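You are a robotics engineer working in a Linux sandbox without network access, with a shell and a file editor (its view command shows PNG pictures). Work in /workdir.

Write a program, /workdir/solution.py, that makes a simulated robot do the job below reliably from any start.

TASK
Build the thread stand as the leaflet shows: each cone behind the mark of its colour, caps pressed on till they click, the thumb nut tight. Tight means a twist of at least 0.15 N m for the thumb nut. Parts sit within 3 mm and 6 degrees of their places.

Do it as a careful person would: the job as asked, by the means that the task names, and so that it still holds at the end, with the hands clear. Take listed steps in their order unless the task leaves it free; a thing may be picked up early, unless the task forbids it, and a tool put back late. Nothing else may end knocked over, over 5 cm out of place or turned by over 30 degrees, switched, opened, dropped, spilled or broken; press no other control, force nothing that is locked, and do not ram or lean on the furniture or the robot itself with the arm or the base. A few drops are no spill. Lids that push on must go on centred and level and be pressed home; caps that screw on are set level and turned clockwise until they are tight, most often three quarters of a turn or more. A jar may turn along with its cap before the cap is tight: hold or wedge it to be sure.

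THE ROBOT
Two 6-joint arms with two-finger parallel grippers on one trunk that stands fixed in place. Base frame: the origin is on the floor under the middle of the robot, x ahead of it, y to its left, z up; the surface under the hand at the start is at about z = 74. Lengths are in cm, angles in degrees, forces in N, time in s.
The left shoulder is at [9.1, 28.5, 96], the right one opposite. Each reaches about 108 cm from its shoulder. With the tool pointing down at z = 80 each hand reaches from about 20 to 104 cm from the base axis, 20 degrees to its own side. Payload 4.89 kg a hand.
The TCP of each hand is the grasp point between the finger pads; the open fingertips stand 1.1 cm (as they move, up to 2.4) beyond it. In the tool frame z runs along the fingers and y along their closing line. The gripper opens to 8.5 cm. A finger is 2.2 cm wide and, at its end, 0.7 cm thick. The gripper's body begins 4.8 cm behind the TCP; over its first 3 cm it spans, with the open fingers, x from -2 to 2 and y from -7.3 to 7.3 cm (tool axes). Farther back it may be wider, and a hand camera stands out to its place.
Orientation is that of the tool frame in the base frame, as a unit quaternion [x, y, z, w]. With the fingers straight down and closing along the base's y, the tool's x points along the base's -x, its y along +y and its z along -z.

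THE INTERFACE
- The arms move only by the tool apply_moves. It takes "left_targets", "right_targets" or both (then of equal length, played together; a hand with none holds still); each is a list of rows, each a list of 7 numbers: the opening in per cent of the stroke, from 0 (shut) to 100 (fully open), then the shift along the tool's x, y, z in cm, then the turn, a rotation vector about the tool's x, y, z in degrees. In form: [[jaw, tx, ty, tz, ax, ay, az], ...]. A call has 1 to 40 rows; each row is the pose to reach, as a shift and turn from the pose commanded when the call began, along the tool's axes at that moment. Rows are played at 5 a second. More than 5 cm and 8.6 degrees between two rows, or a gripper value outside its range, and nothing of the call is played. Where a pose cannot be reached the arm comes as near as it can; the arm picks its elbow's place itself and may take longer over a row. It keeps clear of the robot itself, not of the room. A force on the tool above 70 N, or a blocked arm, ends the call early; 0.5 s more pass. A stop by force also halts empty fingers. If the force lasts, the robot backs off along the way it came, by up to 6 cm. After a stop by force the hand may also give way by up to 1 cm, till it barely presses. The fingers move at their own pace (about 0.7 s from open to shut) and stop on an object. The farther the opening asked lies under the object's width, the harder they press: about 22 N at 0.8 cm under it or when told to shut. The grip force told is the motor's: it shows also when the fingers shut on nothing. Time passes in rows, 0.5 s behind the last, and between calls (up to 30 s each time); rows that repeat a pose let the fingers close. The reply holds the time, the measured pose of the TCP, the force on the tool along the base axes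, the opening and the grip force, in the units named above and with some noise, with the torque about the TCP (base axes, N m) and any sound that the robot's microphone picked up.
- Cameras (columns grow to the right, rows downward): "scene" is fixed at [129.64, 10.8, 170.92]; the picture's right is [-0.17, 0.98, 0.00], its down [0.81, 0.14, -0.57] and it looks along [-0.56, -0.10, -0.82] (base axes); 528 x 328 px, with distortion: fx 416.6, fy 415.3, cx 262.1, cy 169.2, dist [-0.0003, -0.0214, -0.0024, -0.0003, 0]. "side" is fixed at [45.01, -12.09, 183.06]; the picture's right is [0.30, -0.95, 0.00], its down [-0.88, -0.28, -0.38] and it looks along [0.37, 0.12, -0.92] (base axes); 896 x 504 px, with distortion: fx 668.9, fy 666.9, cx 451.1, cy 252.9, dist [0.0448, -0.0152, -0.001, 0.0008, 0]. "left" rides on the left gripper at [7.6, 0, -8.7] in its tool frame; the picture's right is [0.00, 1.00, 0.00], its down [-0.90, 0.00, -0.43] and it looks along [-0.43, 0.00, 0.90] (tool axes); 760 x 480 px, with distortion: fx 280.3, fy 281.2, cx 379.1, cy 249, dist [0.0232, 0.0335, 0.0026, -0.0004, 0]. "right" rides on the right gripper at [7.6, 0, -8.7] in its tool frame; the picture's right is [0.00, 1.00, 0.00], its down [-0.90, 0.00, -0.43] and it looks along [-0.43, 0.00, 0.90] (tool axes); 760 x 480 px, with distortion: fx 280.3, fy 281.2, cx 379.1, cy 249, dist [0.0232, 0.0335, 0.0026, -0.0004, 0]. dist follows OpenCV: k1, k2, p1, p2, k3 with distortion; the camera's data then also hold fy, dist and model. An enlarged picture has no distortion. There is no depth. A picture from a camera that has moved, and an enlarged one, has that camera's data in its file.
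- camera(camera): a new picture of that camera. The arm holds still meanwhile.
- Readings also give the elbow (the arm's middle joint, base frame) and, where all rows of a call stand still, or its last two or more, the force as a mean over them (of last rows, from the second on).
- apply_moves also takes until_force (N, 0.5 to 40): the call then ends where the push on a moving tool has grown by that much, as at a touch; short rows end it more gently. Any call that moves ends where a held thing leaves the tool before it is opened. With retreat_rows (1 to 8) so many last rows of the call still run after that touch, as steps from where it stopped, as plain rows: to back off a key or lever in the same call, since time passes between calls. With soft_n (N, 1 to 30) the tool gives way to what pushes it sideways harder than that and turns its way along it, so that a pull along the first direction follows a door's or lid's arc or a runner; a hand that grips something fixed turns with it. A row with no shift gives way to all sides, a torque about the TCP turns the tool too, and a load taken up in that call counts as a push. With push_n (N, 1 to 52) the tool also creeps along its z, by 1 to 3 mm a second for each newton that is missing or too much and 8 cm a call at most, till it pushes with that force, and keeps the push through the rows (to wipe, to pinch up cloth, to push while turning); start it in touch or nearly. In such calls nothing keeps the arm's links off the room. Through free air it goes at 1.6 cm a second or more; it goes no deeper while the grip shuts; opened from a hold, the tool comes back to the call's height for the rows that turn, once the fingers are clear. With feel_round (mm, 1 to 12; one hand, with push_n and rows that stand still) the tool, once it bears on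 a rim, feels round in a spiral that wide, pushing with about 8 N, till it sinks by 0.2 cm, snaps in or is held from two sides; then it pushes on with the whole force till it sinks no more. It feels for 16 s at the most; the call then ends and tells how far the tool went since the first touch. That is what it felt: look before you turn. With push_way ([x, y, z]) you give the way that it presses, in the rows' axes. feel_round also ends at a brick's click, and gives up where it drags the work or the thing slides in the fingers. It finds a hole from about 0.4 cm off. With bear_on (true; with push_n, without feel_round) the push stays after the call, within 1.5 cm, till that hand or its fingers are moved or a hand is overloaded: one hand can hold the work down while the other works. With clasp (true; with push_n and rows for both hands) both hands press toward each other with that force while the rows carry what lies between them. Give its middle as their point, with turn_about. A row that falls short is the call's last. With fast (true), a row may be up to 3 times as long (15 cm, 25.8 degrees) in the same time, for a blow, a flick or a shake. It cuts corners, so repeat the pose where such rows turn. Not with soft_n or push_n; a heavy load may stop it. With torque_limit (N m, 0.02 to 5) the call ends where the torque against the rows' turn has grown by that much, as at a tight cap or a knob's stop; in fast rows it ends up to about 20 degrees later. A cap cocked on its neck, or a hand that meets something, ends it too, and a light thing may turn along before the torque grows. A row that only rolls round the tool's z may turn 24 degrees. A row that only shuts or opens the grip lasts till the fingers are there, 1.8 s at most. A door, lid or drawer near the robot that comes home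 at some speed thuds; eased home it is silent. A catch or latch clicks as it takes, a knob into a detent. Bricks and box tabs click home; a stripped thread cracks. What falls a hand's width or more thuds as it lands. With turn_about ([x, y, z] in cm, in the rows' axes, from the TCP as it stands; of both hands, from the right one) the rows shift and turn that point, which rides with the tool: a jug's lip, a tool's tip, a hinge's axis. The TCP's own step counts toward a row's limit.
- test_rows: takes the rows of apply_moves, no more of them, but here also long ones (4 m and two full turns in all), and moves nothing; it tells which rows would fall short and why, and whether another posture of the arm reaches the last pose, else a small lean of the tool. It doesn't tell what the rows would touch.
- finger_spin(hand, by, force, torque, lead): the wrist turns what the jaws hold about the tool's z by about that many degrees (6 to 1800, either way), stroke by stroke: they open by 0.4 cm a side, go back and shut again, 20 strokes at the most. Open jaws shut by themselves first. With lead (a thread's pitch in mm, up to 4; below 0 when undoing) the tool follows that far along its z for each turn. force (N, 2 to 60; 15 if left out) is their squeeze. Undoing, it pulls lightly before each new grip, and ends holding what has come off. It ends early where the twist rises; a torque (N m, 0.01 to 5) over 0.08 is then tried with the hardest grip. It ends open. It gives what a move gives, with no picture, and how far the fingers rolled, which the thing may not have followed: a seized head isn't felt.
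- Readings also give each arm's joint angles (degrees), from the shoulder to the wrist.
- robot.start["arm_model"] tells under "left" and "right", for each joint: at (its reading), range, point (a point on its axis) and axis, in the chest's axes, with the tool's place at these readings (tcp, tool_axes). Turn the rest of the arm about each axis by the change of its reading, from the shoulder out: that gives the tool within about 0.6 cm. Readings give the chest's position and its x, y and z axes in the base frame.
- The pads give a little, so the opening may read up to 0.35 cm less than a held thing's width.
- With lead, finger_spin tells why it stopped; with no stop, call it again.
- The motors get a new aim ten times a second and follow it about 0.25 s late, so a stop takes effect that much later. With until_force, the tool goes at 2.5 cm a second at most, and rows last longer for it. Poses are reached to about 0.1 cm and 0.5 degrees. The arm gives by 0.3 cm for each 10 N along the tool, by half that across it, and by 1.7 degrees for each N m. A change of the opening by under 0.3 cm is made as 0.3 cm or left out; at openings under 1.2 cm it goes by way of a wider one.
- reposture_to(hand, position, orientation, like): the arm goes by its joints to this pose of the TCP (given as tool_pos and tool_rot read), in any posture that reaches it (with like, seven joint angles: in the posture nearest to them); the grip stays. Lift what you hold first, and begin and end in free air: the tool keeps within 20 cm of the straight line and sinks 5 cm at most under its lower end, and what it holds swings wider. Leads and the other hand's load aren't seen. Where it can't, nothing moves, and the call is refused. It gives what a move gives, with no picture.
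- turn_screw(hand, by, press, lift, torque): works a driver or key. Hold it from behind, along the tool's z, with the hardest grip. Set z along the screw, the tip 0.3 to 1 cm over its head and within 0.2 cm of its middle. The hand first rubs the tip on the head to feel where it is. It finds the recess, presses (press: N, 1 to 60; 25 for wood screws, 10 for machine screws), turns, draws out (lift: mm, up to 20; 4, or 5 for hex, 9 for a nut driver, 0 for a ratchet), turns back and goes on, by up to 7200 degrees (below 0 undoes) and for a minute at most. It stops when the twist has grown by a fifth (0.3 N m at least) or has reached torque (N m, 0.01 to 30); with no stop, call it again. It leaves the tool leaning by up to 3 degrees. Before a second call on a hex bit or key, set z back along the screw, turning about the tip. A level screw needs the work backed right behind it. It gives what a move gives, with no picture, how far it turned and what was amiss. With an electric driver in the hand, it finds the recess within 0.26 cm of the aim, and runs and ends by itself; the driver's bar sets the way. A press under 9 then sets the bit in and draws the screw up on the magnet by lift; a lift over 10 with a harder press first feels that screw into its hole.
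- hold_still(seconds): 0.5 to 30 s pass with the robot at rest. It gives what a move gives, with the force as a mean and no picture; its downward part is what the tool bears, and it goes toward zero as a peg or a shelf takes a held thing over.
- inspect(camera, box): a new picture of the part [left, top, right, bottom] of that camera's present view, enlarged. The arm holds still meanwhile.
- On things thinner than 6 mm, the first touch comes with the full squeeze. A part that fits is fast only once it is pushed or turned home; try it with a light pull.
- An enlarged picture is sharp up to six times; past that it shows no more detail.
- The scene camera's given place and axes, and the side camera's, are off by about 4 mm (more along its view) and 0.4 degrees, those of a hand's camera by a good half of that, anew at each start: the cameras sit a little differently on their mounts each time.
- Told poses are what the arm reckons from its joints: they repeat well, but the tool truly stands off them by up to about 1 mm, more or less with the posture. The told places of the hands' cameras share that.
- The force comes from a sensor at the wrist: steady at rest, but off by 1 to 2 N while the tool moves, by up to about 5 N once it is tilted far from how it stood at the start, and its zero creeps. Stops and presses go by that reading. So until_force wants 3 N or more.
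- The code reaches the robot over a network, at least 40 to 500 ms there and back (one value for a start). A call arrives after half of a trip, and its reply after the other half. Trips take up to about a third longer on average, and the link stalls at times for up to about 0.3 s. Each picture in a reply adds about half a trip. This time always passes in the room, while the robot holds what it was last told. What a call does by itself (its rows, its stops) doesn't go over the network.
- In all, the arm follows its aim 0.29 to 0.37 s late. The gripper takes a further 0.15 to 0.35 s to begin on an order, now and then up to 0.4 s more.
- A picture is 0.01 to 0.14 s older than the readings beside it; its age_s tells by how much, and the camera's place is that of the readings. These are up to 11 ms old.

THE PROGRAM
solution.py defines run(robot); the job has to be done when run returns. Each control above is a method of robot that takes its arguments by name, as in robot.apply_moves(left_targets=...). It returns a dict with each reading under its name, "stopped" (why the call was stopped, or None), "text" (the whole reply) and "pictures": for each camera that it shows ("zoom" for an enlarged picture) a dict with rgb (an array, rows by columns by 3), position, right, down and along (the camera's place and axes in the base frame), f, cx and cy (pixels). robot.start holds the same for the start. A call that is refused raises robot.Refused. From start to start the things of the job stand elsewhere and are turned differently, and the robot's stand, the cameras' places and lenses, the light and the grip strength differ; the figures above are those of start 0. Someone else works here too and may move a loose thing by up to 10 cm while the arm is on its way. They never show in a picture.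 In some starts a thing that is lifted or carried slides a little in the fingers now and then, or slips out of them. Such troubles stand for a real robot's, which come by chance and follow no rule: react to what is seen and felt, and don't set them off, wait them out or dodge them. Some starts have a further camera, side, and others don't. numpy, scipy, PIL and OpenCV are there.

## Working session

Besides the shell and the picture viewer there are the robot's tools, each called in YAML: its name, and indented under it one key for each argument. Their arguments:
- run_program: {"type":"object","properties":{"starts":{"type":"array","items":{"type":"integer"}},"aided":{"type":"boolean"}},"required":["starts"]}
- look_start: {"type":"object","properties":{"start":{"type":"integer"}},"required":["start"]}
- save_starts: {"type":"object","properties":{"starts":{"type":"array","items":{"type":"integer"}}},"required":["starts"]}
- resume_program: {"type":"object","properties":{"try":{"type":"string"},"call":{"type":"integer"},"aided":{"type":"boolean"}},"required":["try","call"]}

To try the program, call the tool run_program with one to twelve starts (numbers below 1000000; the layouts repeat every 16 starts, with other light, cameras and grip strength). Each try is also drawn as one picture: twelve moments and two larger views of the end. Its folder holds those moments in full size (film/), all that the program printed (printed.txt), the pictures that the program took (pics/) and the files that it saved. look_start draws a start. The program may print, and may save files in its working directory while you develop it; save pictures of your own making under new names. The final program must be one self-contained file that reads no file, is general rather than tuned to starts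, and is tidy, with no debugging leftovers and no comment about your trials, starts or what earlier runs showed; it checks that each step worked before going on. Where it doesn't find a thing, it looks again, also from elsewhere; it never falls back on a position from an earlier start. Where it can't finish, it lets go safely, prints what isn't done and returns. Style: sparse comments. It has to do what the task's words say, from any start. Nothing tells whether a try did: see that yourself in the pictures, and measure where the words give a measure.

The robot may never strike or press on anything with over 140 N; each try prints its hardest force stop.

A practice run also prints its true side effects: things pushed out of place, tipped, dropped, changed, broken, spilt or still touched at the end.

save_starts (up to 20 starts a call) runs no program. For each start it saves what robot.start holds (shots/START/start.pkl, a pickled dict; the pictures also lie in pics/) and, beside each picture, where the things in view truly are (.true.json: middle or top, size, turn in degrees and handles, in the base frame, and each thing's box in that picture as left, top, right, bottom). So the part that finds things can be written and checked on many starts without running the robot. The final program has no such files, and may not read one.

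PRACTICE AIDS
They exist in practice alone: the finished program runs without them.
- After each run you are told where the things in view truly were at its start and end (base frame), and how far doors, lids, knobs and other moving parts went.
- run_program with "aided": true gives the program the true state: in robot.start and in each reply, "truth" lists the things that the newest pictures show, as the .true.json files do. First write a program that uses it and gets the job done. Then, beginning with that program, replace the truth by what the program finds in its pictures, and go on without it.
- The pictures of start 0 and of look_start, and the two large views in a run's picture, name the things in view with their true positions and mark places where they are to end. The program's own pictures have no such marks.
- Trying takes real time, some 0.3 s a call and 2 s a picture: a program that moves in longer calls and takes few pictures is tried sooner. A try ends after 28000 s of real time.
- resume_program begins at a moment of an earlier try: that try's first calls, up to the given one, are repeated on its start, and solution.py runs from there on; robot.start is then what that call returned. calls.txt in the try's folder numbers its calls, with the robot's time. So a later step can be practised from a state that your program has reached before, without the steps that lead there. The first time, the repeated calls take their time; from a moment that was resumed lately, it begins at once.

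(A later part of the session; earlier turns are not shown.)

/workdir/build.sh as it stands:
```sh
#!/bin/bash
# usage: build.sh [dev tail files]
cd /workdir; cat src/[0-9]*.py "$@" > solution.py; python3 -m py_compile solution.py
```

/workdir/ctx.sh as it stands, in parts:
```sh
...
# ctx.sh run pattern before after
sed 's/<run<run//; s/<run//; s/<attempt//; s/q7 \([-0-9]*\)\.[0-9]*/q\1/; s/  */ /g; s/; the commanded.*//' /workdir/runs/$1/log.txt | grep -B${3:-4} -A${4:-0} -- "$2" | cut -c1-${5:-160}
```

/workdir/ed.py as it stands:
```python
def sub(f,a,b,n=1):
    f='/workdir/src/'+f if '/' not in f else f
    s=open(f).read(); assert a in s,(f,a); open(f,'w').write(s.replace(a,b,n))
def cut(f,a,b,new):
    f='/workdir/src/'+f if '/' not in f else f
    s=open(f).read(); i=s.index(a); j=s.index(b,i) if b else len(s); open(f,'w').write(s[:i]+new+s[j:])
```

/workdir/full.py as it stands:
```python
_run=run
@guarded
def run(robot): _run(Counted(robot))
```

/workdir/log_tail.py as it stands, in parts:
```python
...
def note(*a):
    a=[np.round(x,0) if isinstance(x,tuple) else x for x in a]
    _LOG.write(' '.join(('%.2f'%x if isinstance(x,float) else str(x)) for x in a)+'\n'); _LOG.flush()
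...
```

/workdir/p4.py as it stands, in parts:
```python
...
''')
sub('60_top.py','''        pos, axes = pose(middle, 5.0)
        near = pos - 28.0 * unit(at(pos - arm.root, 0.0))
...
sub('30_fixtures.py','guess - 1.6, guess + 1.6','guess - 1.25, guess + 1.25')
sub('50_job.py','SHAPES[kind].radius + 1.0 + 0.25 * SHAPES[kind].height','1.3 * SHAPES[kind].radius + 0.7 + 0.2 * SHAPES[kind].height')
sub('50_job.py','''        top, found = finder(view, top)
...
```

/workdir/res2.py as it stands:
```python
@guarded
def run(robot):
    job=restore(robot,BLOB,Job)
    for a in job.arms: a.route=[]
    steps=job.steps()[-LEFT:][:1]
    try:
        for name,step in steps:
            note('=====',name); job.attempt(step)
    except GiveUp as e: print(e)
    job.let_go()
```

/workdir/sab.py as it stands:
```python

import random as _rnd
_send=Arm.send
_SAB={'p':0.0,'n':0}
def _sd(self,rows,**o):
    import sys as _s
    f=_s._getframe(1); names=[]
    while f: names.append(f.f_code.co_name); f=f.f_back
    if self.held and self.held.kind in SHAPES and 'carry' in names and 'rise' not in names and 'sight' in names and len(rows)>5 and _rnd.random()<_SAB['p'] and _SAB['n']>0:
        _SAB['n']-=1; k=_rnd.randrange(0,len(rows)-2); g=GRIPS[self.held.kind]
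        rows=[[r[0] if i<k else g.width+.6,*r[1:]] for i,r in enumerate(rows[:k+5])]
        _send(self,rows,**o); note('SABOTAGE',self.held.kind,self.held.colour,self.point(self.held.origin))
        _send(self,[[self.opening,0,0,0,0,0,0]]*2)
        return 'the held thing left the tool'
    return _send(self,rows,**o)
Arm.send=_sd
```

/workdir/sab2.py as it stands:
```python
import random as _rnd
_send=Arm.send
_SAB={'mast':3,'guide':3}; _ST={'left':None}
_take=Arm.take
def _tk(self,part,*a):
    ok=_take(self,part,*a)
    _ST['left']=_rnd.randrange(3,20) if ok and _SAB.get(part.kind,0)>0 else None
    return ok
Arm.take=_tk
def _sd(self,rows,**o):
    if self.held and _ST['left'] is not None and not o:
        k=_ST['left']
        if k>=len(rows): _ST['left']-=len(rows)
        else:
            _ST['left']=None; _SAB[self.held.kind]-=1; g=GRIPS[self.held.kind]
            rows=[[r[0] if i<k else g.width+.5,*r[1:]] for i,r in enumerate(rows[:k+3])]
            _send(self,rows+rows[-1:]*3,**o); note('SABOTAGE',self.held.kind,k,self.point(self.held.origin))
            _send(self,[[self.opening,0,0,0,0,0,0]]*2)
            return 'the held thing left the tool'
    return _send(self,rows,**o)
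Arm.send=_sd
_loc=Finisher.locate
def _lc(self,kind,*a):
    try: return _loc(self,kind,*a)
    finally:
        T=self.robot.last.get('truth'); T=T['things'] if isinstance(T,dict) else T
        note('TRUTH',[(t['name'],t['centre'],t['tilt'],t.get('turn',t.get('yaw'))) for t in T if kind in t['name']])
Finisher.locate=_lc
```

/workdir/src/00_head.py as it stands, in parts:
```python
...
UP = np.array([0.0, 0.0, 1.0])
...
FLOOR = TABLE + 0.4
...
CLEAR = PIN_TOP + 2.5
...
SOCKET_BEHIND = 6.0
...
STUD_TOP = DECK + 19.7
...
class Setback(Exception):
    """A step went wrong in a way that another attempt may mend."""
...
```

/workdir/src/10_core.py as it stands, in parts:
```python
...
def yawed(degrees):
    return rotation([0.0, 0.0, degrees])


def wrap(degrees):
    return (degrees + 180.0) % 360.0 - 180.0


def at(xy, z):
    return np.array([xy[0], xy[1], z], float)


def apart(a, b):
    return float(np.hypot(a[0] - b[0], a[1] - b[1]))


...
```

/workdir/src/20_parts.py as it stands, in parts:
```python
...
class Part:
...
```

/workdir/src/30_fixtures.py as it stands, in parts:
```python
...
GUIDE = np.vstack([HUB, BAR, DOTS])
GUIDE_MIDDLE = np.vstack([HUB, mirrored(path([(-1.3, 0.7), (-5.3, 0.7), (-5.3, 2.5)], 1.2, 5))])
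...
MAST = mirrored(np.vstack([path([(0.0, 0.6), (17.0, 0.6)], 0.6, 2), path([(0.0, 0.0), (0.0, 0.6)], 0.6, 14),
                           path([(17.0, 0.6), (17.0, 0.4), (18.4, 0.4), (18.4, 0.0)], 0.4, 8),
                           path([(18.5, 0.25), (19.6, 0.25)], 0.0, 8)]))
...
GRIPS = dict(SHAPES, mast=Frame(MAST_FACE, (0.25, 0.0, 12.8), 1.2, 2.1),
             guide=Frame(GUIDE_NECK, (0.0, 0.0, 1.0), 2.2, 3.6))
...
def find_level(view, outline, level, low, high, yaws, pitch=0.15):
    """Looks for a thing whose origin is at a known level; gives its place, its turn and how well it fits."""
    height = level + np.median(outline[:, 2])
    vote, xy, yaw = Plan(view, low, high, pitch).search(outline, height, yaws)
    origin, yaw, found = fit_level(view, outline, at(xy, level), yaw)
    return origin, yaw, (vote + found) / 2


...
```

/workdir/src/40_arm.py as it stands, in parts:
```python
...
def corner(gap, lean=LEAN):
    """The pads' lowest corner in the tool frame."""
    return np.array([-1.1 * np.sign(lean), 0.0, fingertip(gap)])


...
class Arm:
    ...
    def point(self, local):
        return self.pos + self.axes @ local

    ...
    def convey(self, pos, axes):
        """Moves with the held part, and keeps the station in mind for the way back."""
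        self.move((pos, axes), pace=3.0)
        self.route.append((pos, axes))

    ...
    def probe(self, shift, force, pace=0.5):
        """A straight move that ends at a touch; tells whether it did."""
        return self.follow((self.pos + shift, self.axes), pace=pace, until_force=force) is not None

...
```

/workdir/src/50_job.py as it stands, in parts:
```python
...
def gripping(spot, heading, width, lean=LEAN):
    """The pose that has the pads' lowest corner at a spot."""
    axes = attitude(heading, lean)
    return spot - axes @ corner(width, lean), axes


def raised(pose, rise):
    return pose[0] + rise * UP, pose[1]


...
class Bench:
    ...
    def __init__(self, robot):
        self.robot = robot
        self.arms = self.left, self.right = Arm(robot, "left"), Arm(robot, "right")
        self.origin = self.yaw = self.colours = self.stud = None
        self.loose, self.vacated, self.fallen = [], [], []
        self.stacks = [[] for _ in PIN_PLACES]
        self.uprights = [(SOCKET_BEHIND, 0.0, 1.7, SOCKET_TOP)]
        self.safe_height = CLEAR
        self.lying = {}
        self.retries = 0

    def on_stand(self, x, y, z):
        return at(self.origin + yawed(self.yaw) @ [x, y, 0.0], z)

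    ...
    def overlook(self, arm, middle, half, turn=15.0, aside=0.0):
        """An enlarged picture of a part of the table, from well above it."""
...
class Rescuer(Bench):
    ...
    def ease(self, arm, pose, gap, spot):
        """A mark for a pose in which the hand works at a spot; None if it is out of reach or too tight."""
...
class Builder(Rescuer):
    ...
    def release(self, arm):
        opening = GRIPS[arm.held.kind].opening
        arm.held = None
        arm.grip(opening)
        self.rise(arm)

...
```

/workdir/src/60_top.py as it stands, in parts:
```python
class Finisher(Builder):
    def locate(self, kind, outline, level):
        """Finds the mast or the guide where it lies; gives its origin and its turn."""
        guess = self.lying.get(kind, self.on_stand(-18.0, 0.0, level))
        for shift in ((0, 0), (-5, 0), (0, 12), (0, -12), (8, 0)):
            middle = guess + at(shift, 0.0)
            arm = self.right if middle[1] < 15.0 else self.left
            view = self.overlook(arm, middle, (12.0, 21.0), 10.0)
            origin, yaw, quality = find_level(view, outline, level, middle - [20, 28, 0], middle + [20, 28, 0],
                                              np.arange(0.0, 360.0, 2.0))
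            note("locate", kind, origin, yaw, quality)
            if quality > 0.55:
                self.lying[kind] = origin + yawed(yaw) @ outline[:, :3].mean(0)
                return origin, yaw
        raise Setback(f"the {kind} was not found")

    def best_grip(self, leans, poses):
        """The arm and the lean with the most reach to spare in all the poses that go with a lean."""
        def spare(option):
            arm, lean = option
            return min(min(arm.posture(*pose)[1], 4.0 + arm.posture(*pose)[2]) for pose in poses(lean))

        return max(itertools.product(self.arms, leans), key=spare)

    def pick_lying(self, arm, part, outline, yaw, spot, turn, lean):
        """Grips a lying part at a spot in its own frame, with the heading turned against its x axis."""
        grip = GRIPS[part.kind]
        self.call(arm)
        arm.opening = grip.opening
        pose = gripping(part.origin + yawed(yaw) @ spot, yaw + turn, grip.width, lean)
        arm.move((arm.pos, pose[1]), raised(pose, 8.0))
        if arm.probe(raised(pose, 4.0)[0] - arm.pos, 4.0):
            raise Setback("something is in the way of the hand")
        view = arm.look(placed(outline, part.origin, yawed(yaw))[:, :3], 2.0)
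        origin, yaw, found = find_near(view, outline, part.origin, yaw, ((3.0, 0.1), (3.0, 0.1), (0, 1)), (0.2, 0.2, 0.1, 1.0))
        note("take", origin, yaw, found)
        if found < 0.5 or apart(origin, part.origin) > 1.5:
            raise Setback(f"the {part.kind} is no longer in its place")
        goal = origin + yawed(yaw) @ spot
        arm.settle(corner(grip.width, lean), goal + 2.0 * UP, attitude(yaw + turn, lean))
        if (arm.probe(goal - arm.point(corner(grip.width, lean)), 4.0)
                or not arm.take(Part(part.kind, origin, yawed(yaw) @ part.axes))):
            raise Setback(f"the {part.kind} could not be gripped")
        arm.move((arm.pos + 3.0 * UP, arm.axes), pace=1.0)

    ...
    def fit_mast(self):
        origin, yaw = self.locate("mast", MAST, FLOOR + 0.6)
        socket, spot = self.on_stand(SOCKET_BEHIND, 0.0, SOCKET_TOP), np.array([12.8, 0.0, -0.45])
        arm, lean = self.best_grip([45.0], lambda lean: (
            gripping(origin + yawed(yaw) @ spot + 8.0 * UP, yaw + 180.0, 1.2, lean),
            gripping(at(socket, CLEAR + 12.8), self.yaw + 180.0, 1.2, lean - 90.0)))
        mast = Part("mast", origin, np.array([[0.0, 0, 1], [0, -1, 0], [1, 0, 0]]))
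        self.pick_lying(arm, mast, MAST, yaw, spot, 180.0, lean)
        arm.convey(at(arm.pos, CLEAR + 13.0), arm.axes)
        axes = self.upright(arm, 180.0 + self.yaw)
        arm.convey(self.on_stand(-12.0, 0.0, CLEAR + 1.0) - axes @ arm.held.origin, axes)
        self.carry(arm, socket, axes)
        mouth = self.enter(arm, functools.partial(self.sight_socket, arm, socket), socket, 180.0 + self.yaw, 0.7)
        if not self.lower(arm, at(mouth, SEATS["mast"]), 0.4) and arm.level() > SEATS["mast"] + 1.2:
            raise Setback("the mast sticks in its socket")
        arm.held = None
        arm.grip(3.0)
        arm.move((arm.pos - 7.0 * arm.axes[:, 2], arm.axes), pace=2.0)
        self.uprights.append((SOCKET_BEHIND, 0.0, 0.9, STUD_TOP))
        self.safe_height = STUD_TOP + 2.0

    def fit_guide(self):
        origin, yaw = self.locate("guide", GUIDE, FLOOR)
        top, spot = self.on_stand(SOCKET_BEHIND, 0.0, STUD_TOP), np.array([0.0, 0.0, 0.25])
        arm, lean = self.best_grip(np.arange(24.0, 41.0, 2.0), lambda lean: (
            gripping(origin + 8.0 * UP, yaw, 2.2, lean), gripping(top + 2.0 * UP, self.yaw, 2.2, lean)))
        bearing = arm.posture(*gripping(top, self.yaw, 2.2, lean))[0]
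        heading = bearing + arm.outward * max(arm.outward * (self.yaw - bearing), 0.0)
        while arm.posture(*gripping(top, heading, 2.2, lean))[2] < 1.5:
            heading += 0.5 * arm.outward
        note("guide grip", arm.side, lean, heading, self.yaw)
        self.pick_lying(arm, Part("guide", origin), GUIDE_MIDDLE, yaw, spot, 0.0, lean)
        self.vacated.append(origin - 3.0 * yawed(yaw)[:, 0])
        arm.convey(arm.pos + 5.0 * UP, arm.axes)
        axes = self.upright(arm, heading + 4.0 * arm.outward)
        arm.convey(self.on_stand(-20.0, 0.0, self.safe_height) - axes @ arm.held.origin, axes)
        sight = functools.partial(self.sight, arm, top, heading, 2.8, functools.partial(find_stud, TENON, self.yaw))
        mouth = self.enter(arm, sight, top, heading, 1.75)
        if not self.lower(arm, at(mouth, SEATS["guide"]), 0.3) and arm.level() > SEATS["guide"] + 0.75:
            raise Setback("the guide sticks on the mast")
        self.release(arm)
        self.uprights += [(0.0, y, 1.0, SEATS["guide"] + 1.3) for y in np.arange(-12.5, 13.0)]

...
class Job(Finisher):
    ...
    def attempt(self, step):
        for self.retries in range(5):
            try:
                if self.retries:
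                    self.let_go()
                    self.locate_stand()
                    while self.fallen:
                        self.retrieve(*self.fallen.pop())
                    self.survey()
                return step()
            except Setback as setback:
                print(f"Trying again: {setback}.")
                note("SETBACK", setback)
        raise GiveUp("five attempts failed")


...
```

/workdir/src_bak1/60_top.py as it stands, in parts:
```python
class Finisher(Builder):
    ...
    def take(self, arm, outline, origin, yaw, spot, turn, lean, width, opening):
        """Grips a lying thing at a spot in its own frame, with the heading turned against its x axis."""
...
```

resume_program:
  try: "023_start207"
  call: 406
  aided: true

```text
start 207: the program ran to its end; ended at 1018 s after 102 calls; force stops 0; side effects: none; picture: runs/025_start207/film.png
truly, at the start (base frame, cm): thread stand base middle [87.8, -1.1, 79.1], turned -91.0 degrees; cone cup middle [69.9, 25.2, 75.1], turned -89.0 degrees; cone holder middle [69.8, 33.1, 75.9], turned -89.0 degrees; yellow overlocker cone middle [89.7, -23.8, 77.9], turned -86.0 degrees; cone cup middle [79.4, 33.2, 75.1], turned -89.0 degrees; cone holder middle [79.5, 25.3, 75.9], turned -89.0 degrees; red overlocker cone middle [89.1, 25.5, 77.9], turned -89.0 degrees; cone cup middle [70.6, -25.0, 75.1], turned -86.0 degrees; cone holder middle [80.2, -24.4, 75.9], turned -86.0 degrees; green overlocker cone middle [90.8, -39.5, 77.9], turned -86.0 degrees; cone cup middle [80.7, -32.3, 75.1], turned -86.0 degrees; cone holder middle [71.1, -32.9, 75.9], turned -86.0 degrees; blue overlocker cone middle [88.9, 41.3, 77.9], turned -89.0 degrees; square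 mast middle [65.8, 1.2, 75.0], turned 41.0 degrees; thread guide middle [71.4, 1.3, 75.1], turned 93.0 degrees; cone cap middle [79.3, 41.1, 75.4], turned -89.0 degrees
truly, at the end (base frame, cm): thread stand base middle [87.9, -1.1, 79.1], turned -91.0 degrees; cone cup middle [86.2, 2.9, 76.2], turned -93.0 degrees; yellow overlocker cone middle [86.4, 10.6, 79.4], turned -62.0 degrees; cone cup middle [86.3, 10.6, 76.2], turned -97.0 degrees; red overlocker cone middle [86.2, 2.8, 79.4], turned -101.0 degrees; cone cup middle [86.1, -5.0, 76.2], turned -74.0 degrees; green overlocker cone middle [86.2, -5.0, 79.4], turned -66.0 degrees; cone cup middle [86.0, -12.8, 76.2], turned -79.0 degrees; blue overlocker cone middle [86.1, -12.8, 79.4], turned -118.0 degrees; square mast middle [80.5, -3.1, 76.0], turned -71.0 degrees; thread guide middle [67.1, 3.0, 75.6], turned 39.0 degrees; cone cap middle [86.3, 10.6, 83.9], turned -108.0 degrees; cone cap middle [86.2, 2.8, 83.9], turned -109.0 degrees; cone cap middle [86.0, -12.8, 83.9], turned -67.0 degrees; cone cap middle [86.1, -5.0, 83.9], turned -70.0 degrees; thumb nut middle [69.7, 41.0, 75.2], turned -89.0 degrees
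Trying again: the left arm was stopped: the held thing left the tool.
Trying again: the guide could not be gripped.
Trying again: the guide could not be gripped.
Trying again: the guide could not be gripped.
Trying again: the guide could not be gripped.
five attempts failed
```

```bash
cd /workdir; sed 's/<run<run//; s/<run//; s/<attempt//; s/  */ /g' runs/025_start207/log.txt | head -48 | cut -c1-170
```

```text
===== the thread guide
 . 776.10 r _sd<move<rise [ 85.26 -1.13 102.85] [179.1 -44.1] g 3.04 F [-1.4 0.6 -1.7] T -0.04 q7 17.80
 . 777.50 r _sd<move<rise [85.25 -1.12 99.6 ] [179.1 -43.7] g 3.00 F [-1.6 0.6 -0.9] T -0.01 q7 17.90
 . 782.90 r _sd<move<overlook [66.85 -1.87 99.9 ] [-16.5 5.5] g 8.52 F [ 0. 0. -0.1] T 0.02 q7 -139.50
 . 784.70 r _sd<move<overlook [63.44 -1.96 99.96] [13.3 14.6] g 8.52 F [-0.5 0.4 -0.7] T 0.01 q7 -168.80
 PIC 0 right overlook
locate guide [68.23 1.26 74.4 ] 183.04 0.67660755
TRUTH [('thread guide', [71.3, 1.3, 75.1], 0, 93.0)]
guide grip left 32.00 -0.75 -0.75
 . 790.10 r _sd<move<park [ 54. -47.97 103.86] [-35.1 15.1] g 8.52 F [-1.3 0. -0.9] T 0.07 q7 -166.70
 . 797.70 l _sd<move<pick_lying [68.41 1.3 85.21] [-177.2 32.4] g 3.67 F [ 0.1 -0.6 0.3] T -0.09 q7 18.60
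 . 800.30 l _sd<probe<pick_lying [68.63 1.32 81.24] [-177.1 32.4] g 3.64 F [ 0. -0.7 1. ] T -0.07 q7 18.60
 PIC 1 left pick_lying
take [68.04 1.14 74.43] 182.99 0.63
 . 801.90 l _sd<move<settle [68.44 1.18 79.38] [-177.1 32.4] g 3.64 F [ 0.5 -1.5 0.8] T -0.14 q7 18.70
 . 803.90 l _sd<probe<pick_lying [68.38 1.16 77.28] [-177.1 32.4] g 3.67 F [-0.1 -1.5 0.7] T -0.14 q7 18.70
 . 805.70 l _sd<grip<take [68.39 1.16 77.28] [-177.1 32.3] g 2.21 F [ 0. -1.5 0.8] T -0.15 q7 18.70
 . 807.50 l _sd<move<pick_lying [68.32 1.18 80.29] [-177.1 32.4] g 2.21 F [ 0.3 -1.7 -1. ] T -0.18 q7 18.70
 . 808.90 l _sd<move<convey [68.35 1.16 85.27] [-177.1 32.2] g 2.21 F [ 0.1 -1.9 -0.8] T -0.19 q7 18.80
 . 812.30 l _sd<move<convey [67.29 0.27 91.7 ] [104.9 32.2] g 2.76 F [ 0.1 -0.5 -0.5] T -0.07 q7 -39.50 heard: thud
SABOTAGE guide 7 [67.2 0.61 88.85]
 . 813.90 l _sd<move<convey [67.29 0.27 91.7 ] [104.9 32.2] g 0.00 F [-0.2 -0.5 -0.3] T -0.07 q7 -39.50
SETBACK the left arm was stopped: the held thing left the tool
 . 815.50 l _sd<grip<let_go [67.29 0.27 91.7 ] [104.9 32.2] g 1.20 F [-0.2 -0.5 -0.3] T -0.08 q7 -39.50
 . 817.50 l _sd<move<rise [67.31 0.22 99.8 ] [104.9 32.1] g 1.20 F [-0.4 -0.8 -0.6] T -0.11 q7 -39.50
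 . 821.10 l _sd<move<park [ 53.99 47.98 104.29] [34.8 15.2] g 1.20 F [-0.6 0.2 -0.5] T -0.02 q7 -166.90
 . 824.70 r _sd<move<overlook [78.96 -6.05 99.64] [ 0.9 14.6] g 8.52 F [-0.8 -0.1 -0.5] T 0.04 q7 -163.30
 PIC 2 right overlook
 . 827.90 r _sd<move<overlook [ 72.18 -32.2 102.29] [-19.2 15.4] g 8.52 F [-1.2 0.3 -0.6] T 0.02 q7 -162.90
 PIC 3 right overlook
 . 830.90 r _sd<move<park [ 54.06 -47.95 104.19] [-35. 14.9] g 8.52 F [-0.4 0.2 -0.7] T 0.04 q7 -166.80
 . 833.20 l _sd<move<overlook [ 72.98 30.62 102.22] [18.4 15. ] g 8.52 F [-0.4 0.7 -0.6] T -0.04 q7 -162.30
 PIC 4 left overlook
 . 836.30 l _sd<move<park [ 54.07 48.12 103.99] [34.5 14.9] g 8.52 F [-0.5 0.4 -0.1] T -0.04 q7 -167.60
 . 839.90 r _sd<move<overlook [67.48 0.27 99.5 ] [13.3 14.8] g 8.52 F [-0.8 -0.4 -0.3] T 0.01 q7 -168.60
 PIC 5 right overlook
locate guide [65.2 5.67 74.4 ] 128.81 0.6255498
TRUTH [('thread guide', [67.1, 3.0, 75.6], 7, 39.0)]
guide grip right 40.00 -0.63 -0.63
 . 847.50 r _sd<move<pick_lying [63.61 -2.45 99.51] [-152.4 31.9] g 3.64 F [-0.6 -0.9 0.1] T -0.03 q7 -3.00
 . 851.70 r _sd<move<pick_lying [65.67 5.12 85.17] [128.9 40. ] g 3.64 F [ 0.3 -0.8 2. ] T -0.01 q7 62.10
 . 854.30 r _sd<probe<pick_lying [65.61 5.1 81.17] [128.9 40. ] g 3.64 F [-0.1 -0.8 2.1] T -0.03 q7 62.10
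 PIC 6 right pick_lying
take [65.01 5.53 74.52] 128.45 0.62
 . 855.90 r _sd<move<settle [65.4 4.97 79.32] [128.9 40. ] g 3.64 F [-0.1 -0.8 2.4] T -0.03 q7 62.00
 . 857.80 r _sd<probe<pick_lying [65.47 4.95 77.66] [129. 40.] g 3.64 F [-0.2 -1.2 3.3] T -0.01 q7 62.00 TOUCH
SETBACK the guide could not be gripped
 . 859.40 r _sd<grip<let_go [65.47 4.95 77.66] [129. 40.] g 4.84 F [-0.1 -0.8 2.5] T -0.05 q7 62.00
```

View /workdir/runs/025_start207/film.png

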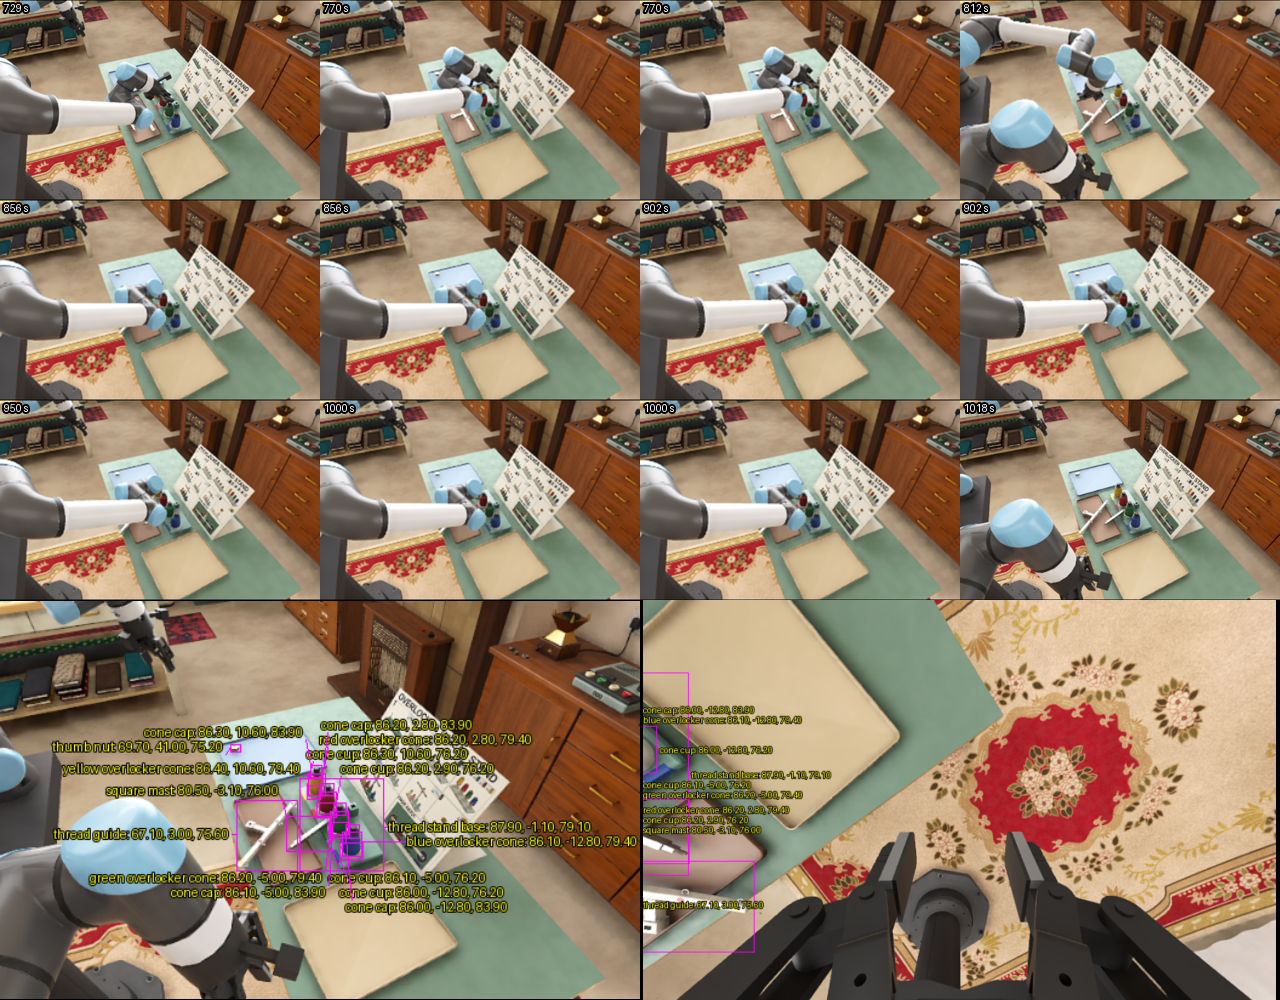

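```bash
cd /workdir; python3 - <<'E'
from ed import *
cut('60_top.py','    def locate(self, kind, outline, level):','    def best_grip(','''    def locate(self, kind, outline, level):
        """Finds the mast or the guide where it lies; gives its origin and its turn."""
        lifts = (0.0, 0.7, 1.4) if kind in self.homes else (0.0,)
        for shift in ((0, 0), (-5, 0), (0, 12), (0, -12), (8, 0)):
            middle = self.on_stand(-18.0, 0.0, level) + at(shift, 0.0)
            view = self.overlook(self.right, middle, (12.0, 21.0), 10.0)
            origin, yaw, quality = max((find_level(view, outline, level + lift, middle - [20, 28, 0], middle + [20, 28, 0],
                                                   np.arange(0.0, 360.0, 2.0)) for lift in lifts), key=lambda find: find[2])
            note("locate", kind, origin, yaw, quality)
            if quality > 0.55:
                return origin, yaw
        raise Setback(f"the {kind} was not found")

    def tidy(self, kind, outline, level, spots):
        """Locates the mast or the guide; if it is no longer where it was first seen, lays it back there first."""
        grip = GRIPS[kind]
        origin, yaw = self.locate(kind, outline, level)
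        home, home_yaw = self.homes.setdefault(kind, (origin, yaw))
        if apart(origin, home) < 0.8 and abs(wrap(yaw - home_yaw)) < 4.0:
            return origin, yaw
        plans = []
        for arm, spot, turn, lean in itertools.product(self.arms, spots, (0.0, 180.0), (-45, -30, -15, 15, 30, 45)):
            places = [(start + yawed(heading) @ spot, heading + turn) for start, heading in ((origin, yaw), (home, home_yaw))]
            poses = [gripping(*place, grip.width, lean) for place in places]
            marks = [self.ease(arm, pose, grip.opening, place[0]) for pose, place in zip(poses, places)]
            if None not in marks:
                off_middle = apart(spot, outline.mean(0))
                plans.append((sum(marks) - 0.02 * off_middle - 0.004 * abs(lean - 30), arm, spot, turn, lean, poses[1]))
        if plans:
            _, arm, spot, turn, lean, pose = max(plans, key=lambda plan: plan[0])
            note("lay back", arm.side, spot, turn, lean)
            self.pick_lying(arm, Part(kind, origin), yaw, spot, turn, lean)
            arm.convey(at(arm.pos, CLEAR + 4.0), arm.axes)
            arm.convey(at(pose[0], arm.pos[2]), pose[1])
            arm.probe(raised(pose, -0.3)[0] - arm.pos, 3.0)
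            self.release(arm)
        return self.locate(kind, outline, level)

''')
sub('60_top.py','''    def pick_lying(self, arm, part, outline, yaw, spot, turn, lean):
        """Grips a lying part at a spot in its own frame, with the heading turned against its x axis."""
        grip = GRIPS[part.kind]
''','''    def pick_lying(self, arm, part, yaw, spot, turn, lean):
        """Grips a lying part at a spot in its own frame, with the heading turned against its x axis."""
        grip, outline = GRIPS[part.kind], MAST if part.kind == "mast" else GUIDE_MIDDLE
''')
sub('60_top.py','''        if (arm.probe(goal - arm.point(corner(grip.width, lean)), 4.0)
                or not arm.take(Part(part.kind, origin, yawed(yaw) @ part.axes))):
''','''        arm.probe(goal - arm.point(corner(grip.width, lean)), 4.0)
        if (arm.point(corner(grip.width, lean))[2] > goal[2] + 0.7
                or not arm.take(Part(part.kind, origin, yawed(yaw) @ part.axes))):
''')
sub('60_top.py','''self.locate("mast", MAST, FLOOR + 0.6)''','''self.tidy("mast", MAST, FLOOR + 0.6, [at((x, 0.0), -0.45) for x in range(4, 15, 2)])''')
sub('60_top.py','''self.pick_lying(arm, mast, MAST, yaw,''','''self.pick_lying(arm, mast, yaw,''')
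sub('60_top.py','''        origin, yaw = self.locate("guide", GUIDE, FLOOR)
        top, spot = self.on_stand(SOCKET_BEHIND, 0.0, STUD_TOP), np.array([0.0, 0.0, 0.25])
''','''        top, spot = self.on_stand(SOCKET_BEHIND, 0.0, STUD_TOP), 0.25 * UP
        origin, yaw = self.tidy("guide", GUIDE, FLOOR, [spot])
''')
sub('60_top.py','''Part("guide", origin), GUIDE_MIDDLE, yaw''','''Part("guide", origin), yaw''')
sub('50_job.py','self.lying = {}','self.homes = {}')
sub('60_top.py','for self.retries in range(5):','for self.retries in range(6):')
sub('60_top.py','five attempts failed','six attempts failed')
E
sed -i 's/    for a in job.arms: a.route=\[\]/    job.homes={}\n    for a in job.arms: a.route=[]/' res.py res2.py; sed -i 's/\[:1\]/[:2]/' res2.py
sed -i "s/^_SAB={'mast':3,'guide':3}/_SAB={'mast':3,'guide':3}/; s/if ok and _SAB.get(part.kind,0)>0 else None/if ok and _SAB.get(part.kind,0)>0 and _sy._getframe(2).f_code.co_name!='tidy' else None/; s/^import random as _rnd/import random as _rnd, sys as _sy/" sab2.py
./ck.sh 023_start207 4; echo "LEFT=4" >> ck_tail.py; ./build.sh log_tail.py ck_tail.py sab2.py res2.py
```

```text
CHECKPOINT 4 384
```

resume_program:
  try: "023_start207"
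  call: 384
  aided: true

```text
start 207: the program ran to its end; ended at 1442 s after 277 calls; force stops 0; side effects: none; picture: runs/026_start207/film.png
truly, at the start (base frame, cm): thread stand base middle [87.8, -1.1, 79.1], turned -91.0 degrees; cone cup middle [69.9, 25.2, 75.1], turned -89.0 degrees; cone holder middle [69.8, 33.1, 75.9], turned -89.0 degrees; yellow overlocker cone middle [89.7, -23.8, 77.9], turned -86.0 degrees; cone cup middle [79.4, 33.2, 75.1], turned -89.0 degrees; cone holder middle [79.5, 25.3, 75.9], turned -89.0 degrees; red overlocker cone middle [89.1, 25.5, 77.9], turned -89.0 degrees; cone cup middle [70.6, -25.0, 75.1], turned -86.0 degrees; cone holder middle [80.2, -24.4, 75.9], turned -86.0 degrees; green overlocker cone middle [90.8, -39.5, 77.9], turned -86.0 degrees; cone cup middle [80.7, -32.3, 75.1], turned -86.0 degrees; cone holder middle [71.1, -32.9, 75.9], turned -86.0 degrees; blue overlocker cone middle [88.9, 41.3, 77.9], turned -89.0 degrees; square mast middle [65.8, 1.2, 75.0], turned 41.0 degrees; thread guide middle [71.4, 1.3, 75.1], turned 93.0 degrees; cone cap middle [79.3, 41.1, 75.4], turned -89.0 degrees
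truly, at the end (base frame, cm): thread stand base middle [87.9, -1.1, 79.1], turned -91.0 degrees; cone cup middle [86.3, 2.8, 76.2], turned -94.0 degrees; yellow overlocker cone middle [86.4, 10.6, 79.4], turned -62.0 degrees; cone cup middle [86.3, 10.6, 76.2], turned -97.0 degrees; red overlocker cone middle [86.2, 2.8, 79.4], turned -101.0 degrees; cone cup middle [86.1, -4.9, 76.2], turned -74.0 degrees; green overlocker cone middle [86.2, -5.0, 79.4], turned -66.0 degrees; cone cup middle [86.0, -12.8, 76.2], turned -79.0 degrees; blue overlocker cone middle [86.1, -12.8, 79.4], turned -118.0 degrees; square mast middle [92.0, -1.1, 85.3], turned -1.0 degrees; thread guide middle [88.6, -1.1, 93.0], turned -91.0 degrees; cone cap middle [86.3, 10.6, 83.9], turned -108.0 degrees; cone cap middle [86.2, 2.8, 83.9], turned -109.0 degrees; cone cap middle [86.0, -12.8, 83.9], turned -67.0 degrees; cone cap middle [86.1, -5.0, 83.9], turned -70.0 degrees; thumb nut middle [69.7, 41.0, 75.2], turned -89.0 degrees
Trying again: the right arm was stopped: the held thing left the tool.
Trying again: the right arm was stopped: the held thing left the tool.
Trying again: the right arm was stopped: the held thing left the tool.
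Trying again: the left arm was stopped: the held thing left the tool.
Trying again: the left arm was stopped: the held thing left the tool.
Trying again: the left arm was stopped: the held thing left the tool.
```

```bash
cd /workdir; grep "^locate\|^TRUTH\|^lay\|^SAB\|^take\|^SETB\|=====\|^sight\|^stand\|^socket\|^entered\|^seated\|hardest" runs/026_start207/log.txt | sed 's/  */ /g' | cut -c1-120; for r in 022_start182 022_start187; do grep "CHECKPOINT 4 " runs/$r/log.txt; done
```

```text
===== the mast
locate mast [65.33 11.14 75. ] 273.23 0.8077228
TRUTH [('square mast', [65.8, 1.2, 75.0], 90, 41.0)]
take [65.19 11.14 75.08] 273.08 0.76
SABOTAGE mast 2 [62.4 7.63 91.86]
SETBACK the right arm was stopped: the held thing left the tool
locate mast [61.98 6.7 75.7 ] 298.04 0.7810485
TRUTH [('square mast', [66.4, -2.2, 75.5], 93, 3.0)]
lay back right [12. 0. -0.45] 0.00 30
take [61.89 6.66 75.7 ] 297.91 0.75
locate mast [65.48 11.2 75.01] 273.51 0.8179289
TRUTH [('square mast', [66.0, 1.3, 75.0], 90, -179.0)]
take [65.35 11.21 75.07] 273.40 0.84
SABOTAGE mast 0 [63.13 9.67 94.07]
SETBACK the right arm was stopped: the held thing left the tool
locate mast [ 82.24 -15.91 75.69] 89.80 0.5650501
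TRUTH [('square mast', [68.2, -0.9, 76.3], 99, -3.0)]
locate mast [68.89 9.56 75.7 ] 266.66 0.679891
TRUTH [('square mast', [68.2, -0.9, 76.3], 99, -3.0)]
take [68.69 9.11 75.7 ] 266.72 0.66
SABOTAGE mast 2 [68.81 9.12 92.23]
SETBACK the right arm was stopped: the held thing left the tool
locate mast [71.17 8.9 75.7 ] 264.13 0.6718643
TRUTH [('square mast', [69.9, -1.4, 76.1], 98, 146.0)]
lay back left [12. 0. -0.45] 0.00 30
take [70.89 8.44 75.71] 264.58 0.68
locate mast [65.5 11.09 75. ] 273.41 0.80219066
TRUTH [('square mast', [66.0, 1.2, 75.0], 90, 2.0)]
take [65.38 11.09 75.08] 273.33 0.80
socket [92.12 -1.24 78.5 ] 0.69159967
entered 0 [ 0.04 0.06 -0.97]
seated mast [ 0.04 0.01 -0.11]
===== the thread guide
locate guide [68.29 1.22 74.41] 183.21 0.7081585
TRUTH [('thread guide', [71.4, 1.3, 75.1], 0, 93.0)]
take [68.09 1.09 74.44] 183.15 0.65
SABOTAGE guide 2 [68.03 1.09 82.43]
SETBACK the left arm was stopped: the held thing left the tool
locate guide [62.52 1.08 75.09] 181.74 0.80103624
TRUTH [('thread guide', [65.6, 1.1, 75.6], 9, 91.0)]
lay back left [0. 0. 0.25] 180.00 30
take [62.44 1.04 75.12] 181.78 0.62
locate guide [68.21 1.35 74.41] 183.46 0.7070551
TRUTH [('thread guide', [71.3, 1.4, 75.1], 0, 93.0)]
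take [68.02 1.19 74.44] 183.36 0.68
SABOTAGE guide 3 [68.08 1.14 77.48]
SETBACK the left arm was stopped: the held thing left the tool
locate guide [66.89 1.16 74.41] 183.55 0.8120028
TRUTH [('thread guide', [70.0, 1.3, 75.1], 0, 93.0)]
lay back left [0. 0. 0.25] 180.00 30
take [66.74 1.11 74.43] 183.37 0.80
locate guide [68.44 1.32 74.4 ] 183.41 0.70091355
TRUTH [('thread guide', [71.5, 1.4, 75.1], 0, 93.0)]
take [68.22 1.16 74.45] 183.39 0.79
SABOTAGE guide 8 [67.32 0.52 89.53]
SETBACK the left arm was stopped: the held thing left the tool
locate guide [64.78 9.37 75.11] 107.72 0.6852568
TRUTH [('thread guide', [65.7, 6.1, 75.6], 7, 17.0)]
lay back left [0. 0. 0.25] 180.00 30
take [64.64 9.33 75.1 ] 107.65 0.60
locate guide [68.5 1.33 74.41] 183.19 0.7024549
TRUTH [('thread guide', [71.6, 1.4, 75.1], 0, 93.0)]
take [68.29 1.22 74.45] 183.12 0.73
sight [-0.08 -0.03 -0.06] 31.92 0.73 [92.13 -1.12 95.2 ] 0.67 0.24
entered 0 [ 0.05 0.01 -1.98]
seated guide [ 0.01 -0.1 0.03]
CHECKPOINT 4 355
CHECKPOINT 4 353
```

```bash
cd /workdir; python3 - <<'E'
from ed import *
cut('60_top.py','    def locate(self, kind, outline, level):','    def tidy(','''    def locate(self, kind, outline, level):
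        """Finds the mast or the guide where it lies; gives its origin and its turn."""
        finds = []
        for shift in ((0, 0), (-5, 0), (0, 12), (0, -12), (8, 0)):
            middle = self.on_stand(-18.0, 0.0, level) + at(shift, 0.0)
            view = self.overlook(self.right, middle, (12.0, 21.0), 10.0)
            finds += [find_level(view, outline, level + lift, middle - [20, 28, 0], middle + [20, 28, 0], range(0, 360, 2))
                      for lift in ((0.0, 0.7, 1.4) if kind in self.homes else (0.0,))]
            origin, yaw, quality = max(finds, key=lambda find: find[2])
            note("locate", kind, origin, yaw, quality)
            if quality > 0.65:
                break
        if quality < 0.55:
            raise Setback(f"the {kind} was not found")
        return origin, yaw

''')
E
cat > sab3.py <<'E'
_SAB.update(p=0.14,n=2)
_pick=Builder.pick; _MV={'at':_rnd.randrange(1,17)}
def _pk2(self,arm,part,heading):
    ok=_pick(self,arm,part,heading)
    if ok:
        _MV['at']-=1
        if _MV['at']==0:
            a=_rnd.uniform(0,6.3); d=_rnd.uniform(1.5,5)*np.array([np.cos(a),np.sin(a),0]); d[0]=-abs(d[0])
            self.origin=self.origin+d; note('SABOTAGE stand',d)
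    return ok
Builder.pick=_pk2
E
./build.sh log_tail.py sab.py sab3.py full.py
```

```text
(no output)
```

run_program:
  starts: [212,213,214,216]
  aided: true

```text
start 212: the program ran to its end; ended at 1428 s after 641 calls; force stops 0; side effects: none; picture: runs/027_start212/film.png
truly, at the start (base frame, cm): thread stand base middle [89.1, -0.7, 79.1], turned -94.0 degrees; cone cup middle [69.9, 26.7, 75.1], turned -97.0 degrees; cone holder middle [70.8, 34.6, 75.9], turned -97.0 degrees; yellow overlocker cone middle [88.4, -27.5, 77.9], turned -94.0 degrees; cone cup middle [80.3, 33.5, 75.1], turned -97.0 degrees; cone holder middle [79.4, 25.6, 75.9], turned -97.0 degrees; red overlocker cone middle [89.0, 24.5, 77.9], turned -97.0 degrees; cone cup middle [69.3, -26.1, 75.1], turned -94.0 degrees; cone holder middle [78.9, -26.8, 75.9], turned -94.0 degrees; green overlocker cone middle [87.3, -43.3, 77.9], turned -94.0 degrees; cone cup middle [78.3, -34.7, 75.1], turned -94.0 degrees; cone holder middle [68.7, -34.0, 75.9], turned -94.0 degrees; blue overlocker cone middle [90.8, 40.2, 77.9], turned -97.0 degrees; square mast middle [67.0, -0.7, 75.0], turned 42.0 degrees; thread guide middle [72.7, -0.5, 75.1], turned 94.0 degrees; cone cap middle [81.2, 41.3, 75.4], turned -97.0 degrees
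truly, at the end (base frame, cm): thread stand base middle [89.1, -0.7, 79.1], turned -95.0 degrees; cone cup middle [88.4, 11.1, 76.2], turned -108.0 degrees; cone holder middle [88.3, 11.1, 77.4], turned -82.0 degrees; yellow overlocker cone middle [88.4, 11.2, 79.4], turned 68.0 degrees; cone cup middle [87.7, 3.4, 76.2], turned -140.0 degrees; cone holder middle [87.7, 3.4, 77.4], turned -109.0 degrees; red overlocker cone middle [87.7, 3.3, 79.4], turned -108.0 degrees; cone cup middle [87.1, -4.4, 76.2], turned -82.0 degrees; cone holder middle [87.1, -4.4, 77.4], turned -96.0 degrees; green overlocker cone middle [87.1, -4.4, 79.4], turned -75.0 degrees; cone cup middle [86.5, -12.2, 76.2], turned -82.0 degrees; cone holder middle [86.5, -12.2, 77.4], turned -78.0 degrees; blue overlocker cone middle [86.5, -12.2, 79.4], turned -133.0 degrees; square mast middle [93.3, -1.0, 85.3], turned -3.0 degrees; thread guide middle [90.0, -0.7, 93.2], turned -95.0 degrees; cone cap middle [88.3, 11.1, 83.9], turned -116.0 degrees
Trying again: the left arm was stopped: the held thing left the tool.
Trying again: the right arm was stopped: the held thing left the tool.
The thread stand is built.

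start 213: the program ran to its end; ended at 901 s after 388 calls; force stops 0; side effects: none; picture: runs/027_start213/film.png
truly, at the start (base frame, cm): thread stand base middle [89.3, -1.4, 79.1], turned -85.0 degrees; cone cup middle [68.8, 26.3, 75.1], turned -98.0 degrees; cone holder middle [69.9, 34.1, 75.9], turned -98.0 degrees; yellow overlocker cone middle [89.1, -25.6, 77.9], turned -92.0 degrees; cone cup middle [79.4, 32.7, 75.1], turned -98.0 degrees; cone holder middle [78.3, 24.9, 75.9], turned -98.0 degrees; red overlocker cone middle [87.8, 23.5, 77.9], turned -98.0 degrees; cone cup middle [69.9, -24.8, 75.1], turned -92.0 degrees; cone holder middle [79.5, -25.2, 75.9], turned -92.0 degrees; green overlocker cone middle [88.5, -41.3, 77.9], turned -92.0 degrees; cone cup middle [79.2, -33.1, 75.1], turned -92.0 degrees; cone holder middle [69.6, -32.7, 75.9], turned -92.0 degrees; blue overlocker cone middle [90.1, 39.1, 77.9], turned -98.0 degrees; square mast middle [67.6, 0.4, 75.0], turned 38.0 degrees; thread guide middle [73.3, 0.1, 75.1], turned 89.0 degrees; cone cap middle [80.6, 40.5, 75.4], turned -98.0 degrees
truly, at the end (base frame, cm): thread stand base middle [89.3, -1.4, 79.1], turned -85.0 degrees; cone cup middle [86.6, 10.2, 76.2], turned -106.0 degrees; cone holder middle [86.6, 10.1, 77.4], turned -111.0 degrees; yellow overlocker cone middle [86.7, 10.1, 79.4], turned -158.0 degrees; cone cup middle [87.3, 2.3, 76.2], turned -133.0 degrees; cone holder middle [87.3, 2.4, 77.4], turned -114.0 degrees; red overlocker cone middle [87.9, 23.5, 77.9], turned -99.0 degrees; cone cup middle [88.0, -5.4, 76.2], turned -76.0 degrees; cone holder middle [88.0, -5.4, 77.4], turned -79.0 degrees; green overlocker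 cone middle [88.5, -41.3, 77.9], turned -92.0 degrees; cone cup middle [88.7, -13.1, 76.2], turned -79.0 degrees; cone holder middle [88.7, -13.2, 77.4], turned -80.0 degrees; blue overlocker cone middle [83.0, 20.9, 77.1], turned 3.0 degrees; square mast middle [67.6, 0.4, 75.0], turned 47.0 degrees; thread guide middle [73.3, 0.1, 75.1], turned 89.0 degrees; cone cap middle [80.6, 40.5, 75.4], turned -98.0 degrees
Trying again: the right arm was stopped: the held thing left the tool.
Trying again: the stand has been moved.
Trying again: the left arm was stopped: the held thing left the tool.
Trying again: there is no way to grip the cone as it lies.
Trying again: there is no way to grip the cone as it lies.
Trying again: there is no way to grip the cone as it lies.
Trying again: there is no way to grip the cone as it lies.
Trying again: there is no way to grip the cone as it lies.
Stopped: six attempts failed. Not done: the cone on pin 4, the cone on pin 2, the cone on pin 3, the cap on pin 1, the cap on pin 4, the cap on pin 2, the cap on pin 3, the mast, the thread guide, the thumb nut, tightening the thumb nut.

start 214: the program ran to its end; ended at 1837 s after 862 calls; force stops 0; side effects: none; picture: runs/027_start214/film.png
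truly, at the start (base frame, cm): thread stand base middle [87.6, -6.4, 79.1], turned -91.0 degrees; cone cup middle [69.2, 20.6, 75.1], turned -94.0 degrees; cone holder middle [69.8, 28.5, 75.9], turned -94.0 degrees; yellow overlocker cone middle [88.9, -29.7, 77.9], turned -94.0 degrees; cone cup middle [79.4, 27.8, 75.1], turned -94.0 degrees; cone holder middle [78.8, 19.9, 75.9], turned -94.0 degrees; red overlocker cone middle [88.4, 19.1, 77.9], turned -94.0 degrees; cone cup middle [69.8, -28.5, 75.1], turned -94.0 degrees; cone holder middle [79.3, -29.1, 75.9], turned -94.0 degrees; green overlocker cone middle [87.9, -45.5, 77.9], turned -94.0 degrees; cone cup middle [78.8, -37.0, 75.1], turned -94.0 degrees; cone holder middle [69.3, -36.4, 75.9], turned -94.0 degrees; blue overlocker cone middle [89.6, 34.9, 77.9], turned -94.0 degrees; square mast middle [65.9, -4.3, 75.0], turned 34.0 degrees; thread guide middle [71.5, -5.0, 75.1], turned 85.0 degrees; cone cap middle [80.0, 35.6, 75.4], turned -94.0 degrees
truly, at the end (base frame, cm): thread stand base middle [87.6, -6.4, 79.1], turned -91.0 degrees; cone cup middle [85.9, -2.5, 76.2], turned -95.0 degrees; cone holder middle [86.1, 5.3, 77.4], turned -108.0 degrees; yellow overlocker cone middle [86.1, 5.3, 79.4], turned -102.0 degrees; cone cup middle [86.0, 5.3, 76.2], turned -103.0 degrees; cone holder middle [86.0, -2.5, 77.4], turned -108.0 degrees; red overlocker cone middle [85.9, -2.5, 79.4], turned -106.0 degrees; cone cup middle [85.8, -10.3, 76.2], turned -81.0 degrees; cone holder middle [85.8, -10.3, 77.4], turned -77.0 degrees; green overlocker cone middle [85.8, -10.3, 79.4], turned -66.0 degrees; cone cup middle [85.7, -18.1, 76.2], turned -82.0 degrees; cone holder middle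 [85.7, -18.1, 77.4], turned -81.0 degrees; blue overlocker cone middle [85.7, -18.1, 79.4], turned -138.0 degrees; square mast middle [91.7, -6.5, 85.3], turned 0.0 degrees; thread guide middle [88.4, -6.4, 93.1], turned -91.0 degrees; cone cap middle [86.0, 5.3, 83.9], turned -114.0 degrees
Trying again: the stand has been moved.
Trying again: the right arm was stopped: the held thing left the tool.
Trying again: there is no way to grip the cap as it lies.
Trying again: no cap could be found and stood up.
Trying again: no cap could be found and stood up.
The thread stand is built.

start 216: the program ran to its end; ended at 1390 s after 681 calls; force stops 0; side effects: none; picture: runs/027_start216/film.png
truly, at the start (base frame, cm): thread stand base middle [89.0, -6.0, 79.1], turned -90.0 degrees; cone cup middle [70.4, 18.3, 75.1], turned -82.0 degrees; cone holder middle [69.2, 26.1, 75.9], turned -82.0 degrees; yellow overlocker cone middle [90.6, -28.6, 77.9], turned -90.0 degrees; cone cup middle [78.7, 27.5, 75.1], turned -82.0 degrees; cone holder middle [79.9, 19.7, 75.9], turned -82.0 degrees; red overlocker cone middle [89.4, 21.1, 77.9], turned -82.0 degrees; cone cup middle [71.4, -28.6, 75.1], turned -90.0 degrees; cone holder middle [81.0, -28.6, 75.9], turned -90.0 degrees; green overlocker cone middle [90.6, -44.4, 77.9], turned -90.0 degrees; cone cup middle [81.0, -36.5, 75.1], turned -90.0 degrees; cone holder middle [71.4, -36.5, 75.9], turned -90.0 degrees; blue overlocker cone middle [87.1, 36.7, 77.9], turned -82.0 degrees; square mast middle [66.2, -4.9, 75.0], turned 39.0 degrees; thread guide middle [71.8, -5.1, 75.1], turned 90.0 degrees; cone cap middle [77.6, 35.3, 75.4], turned -82.0 degrees
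truly, at the end (base frame, cm): thread stand base middle [89.0, -6.0, 79.1], turned -90.0 degrees; cone cup middle [87.2, 5.7, 76.2], turned -86.0 degrees; cone holder middle [87.3, 5.6, 77.4], turned -95.0 degrees; yellow overlocker cone middle [87.4, 5.6, 79.4], turned -66.0 degrees; cone cup middle [87.3, -2.1, 76.2], turned -141.0 degrees; cone holder middle [87.3, -2.2, 77.4], turned -94.0 degrees; red overlocker cone middle [87.4, -2.2, 79.4], turned -90.0 degrees; cone cup middle [87.3, -9.9, 76.2], turned -78.0 degrees; cone holder middle [87.3, -9.9, 77.4], turned -73.0 degrees; green overlocker cone middle [87.3, -9.9, 79.4], turned -66.0 degrees; cone cup middle [87.3, -17.7, 76.2], turned -78.0 degrees; cone holder middle [87.3, -17.7, 77.4], turned -77.0 degrees; blue overlocker cone middle [87.4, -17.7, 79.4], turned -127.0 degrees; square mast middle [93.1, -6.0, 85.3], turned 0.0 degrees; thread guide middle [89.7, -5.9, 93.1], turned -91.0 degrees; cone cap middle [87.3, 5.7, 83.9], turned -103.0 degrees
Trying again: the stand has been moved.
Trying again: the right arm was stopped: the held thing left the tool.
Trying again: the right arm was stopped: the held thing left the tool.
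The thread stand is built.
```

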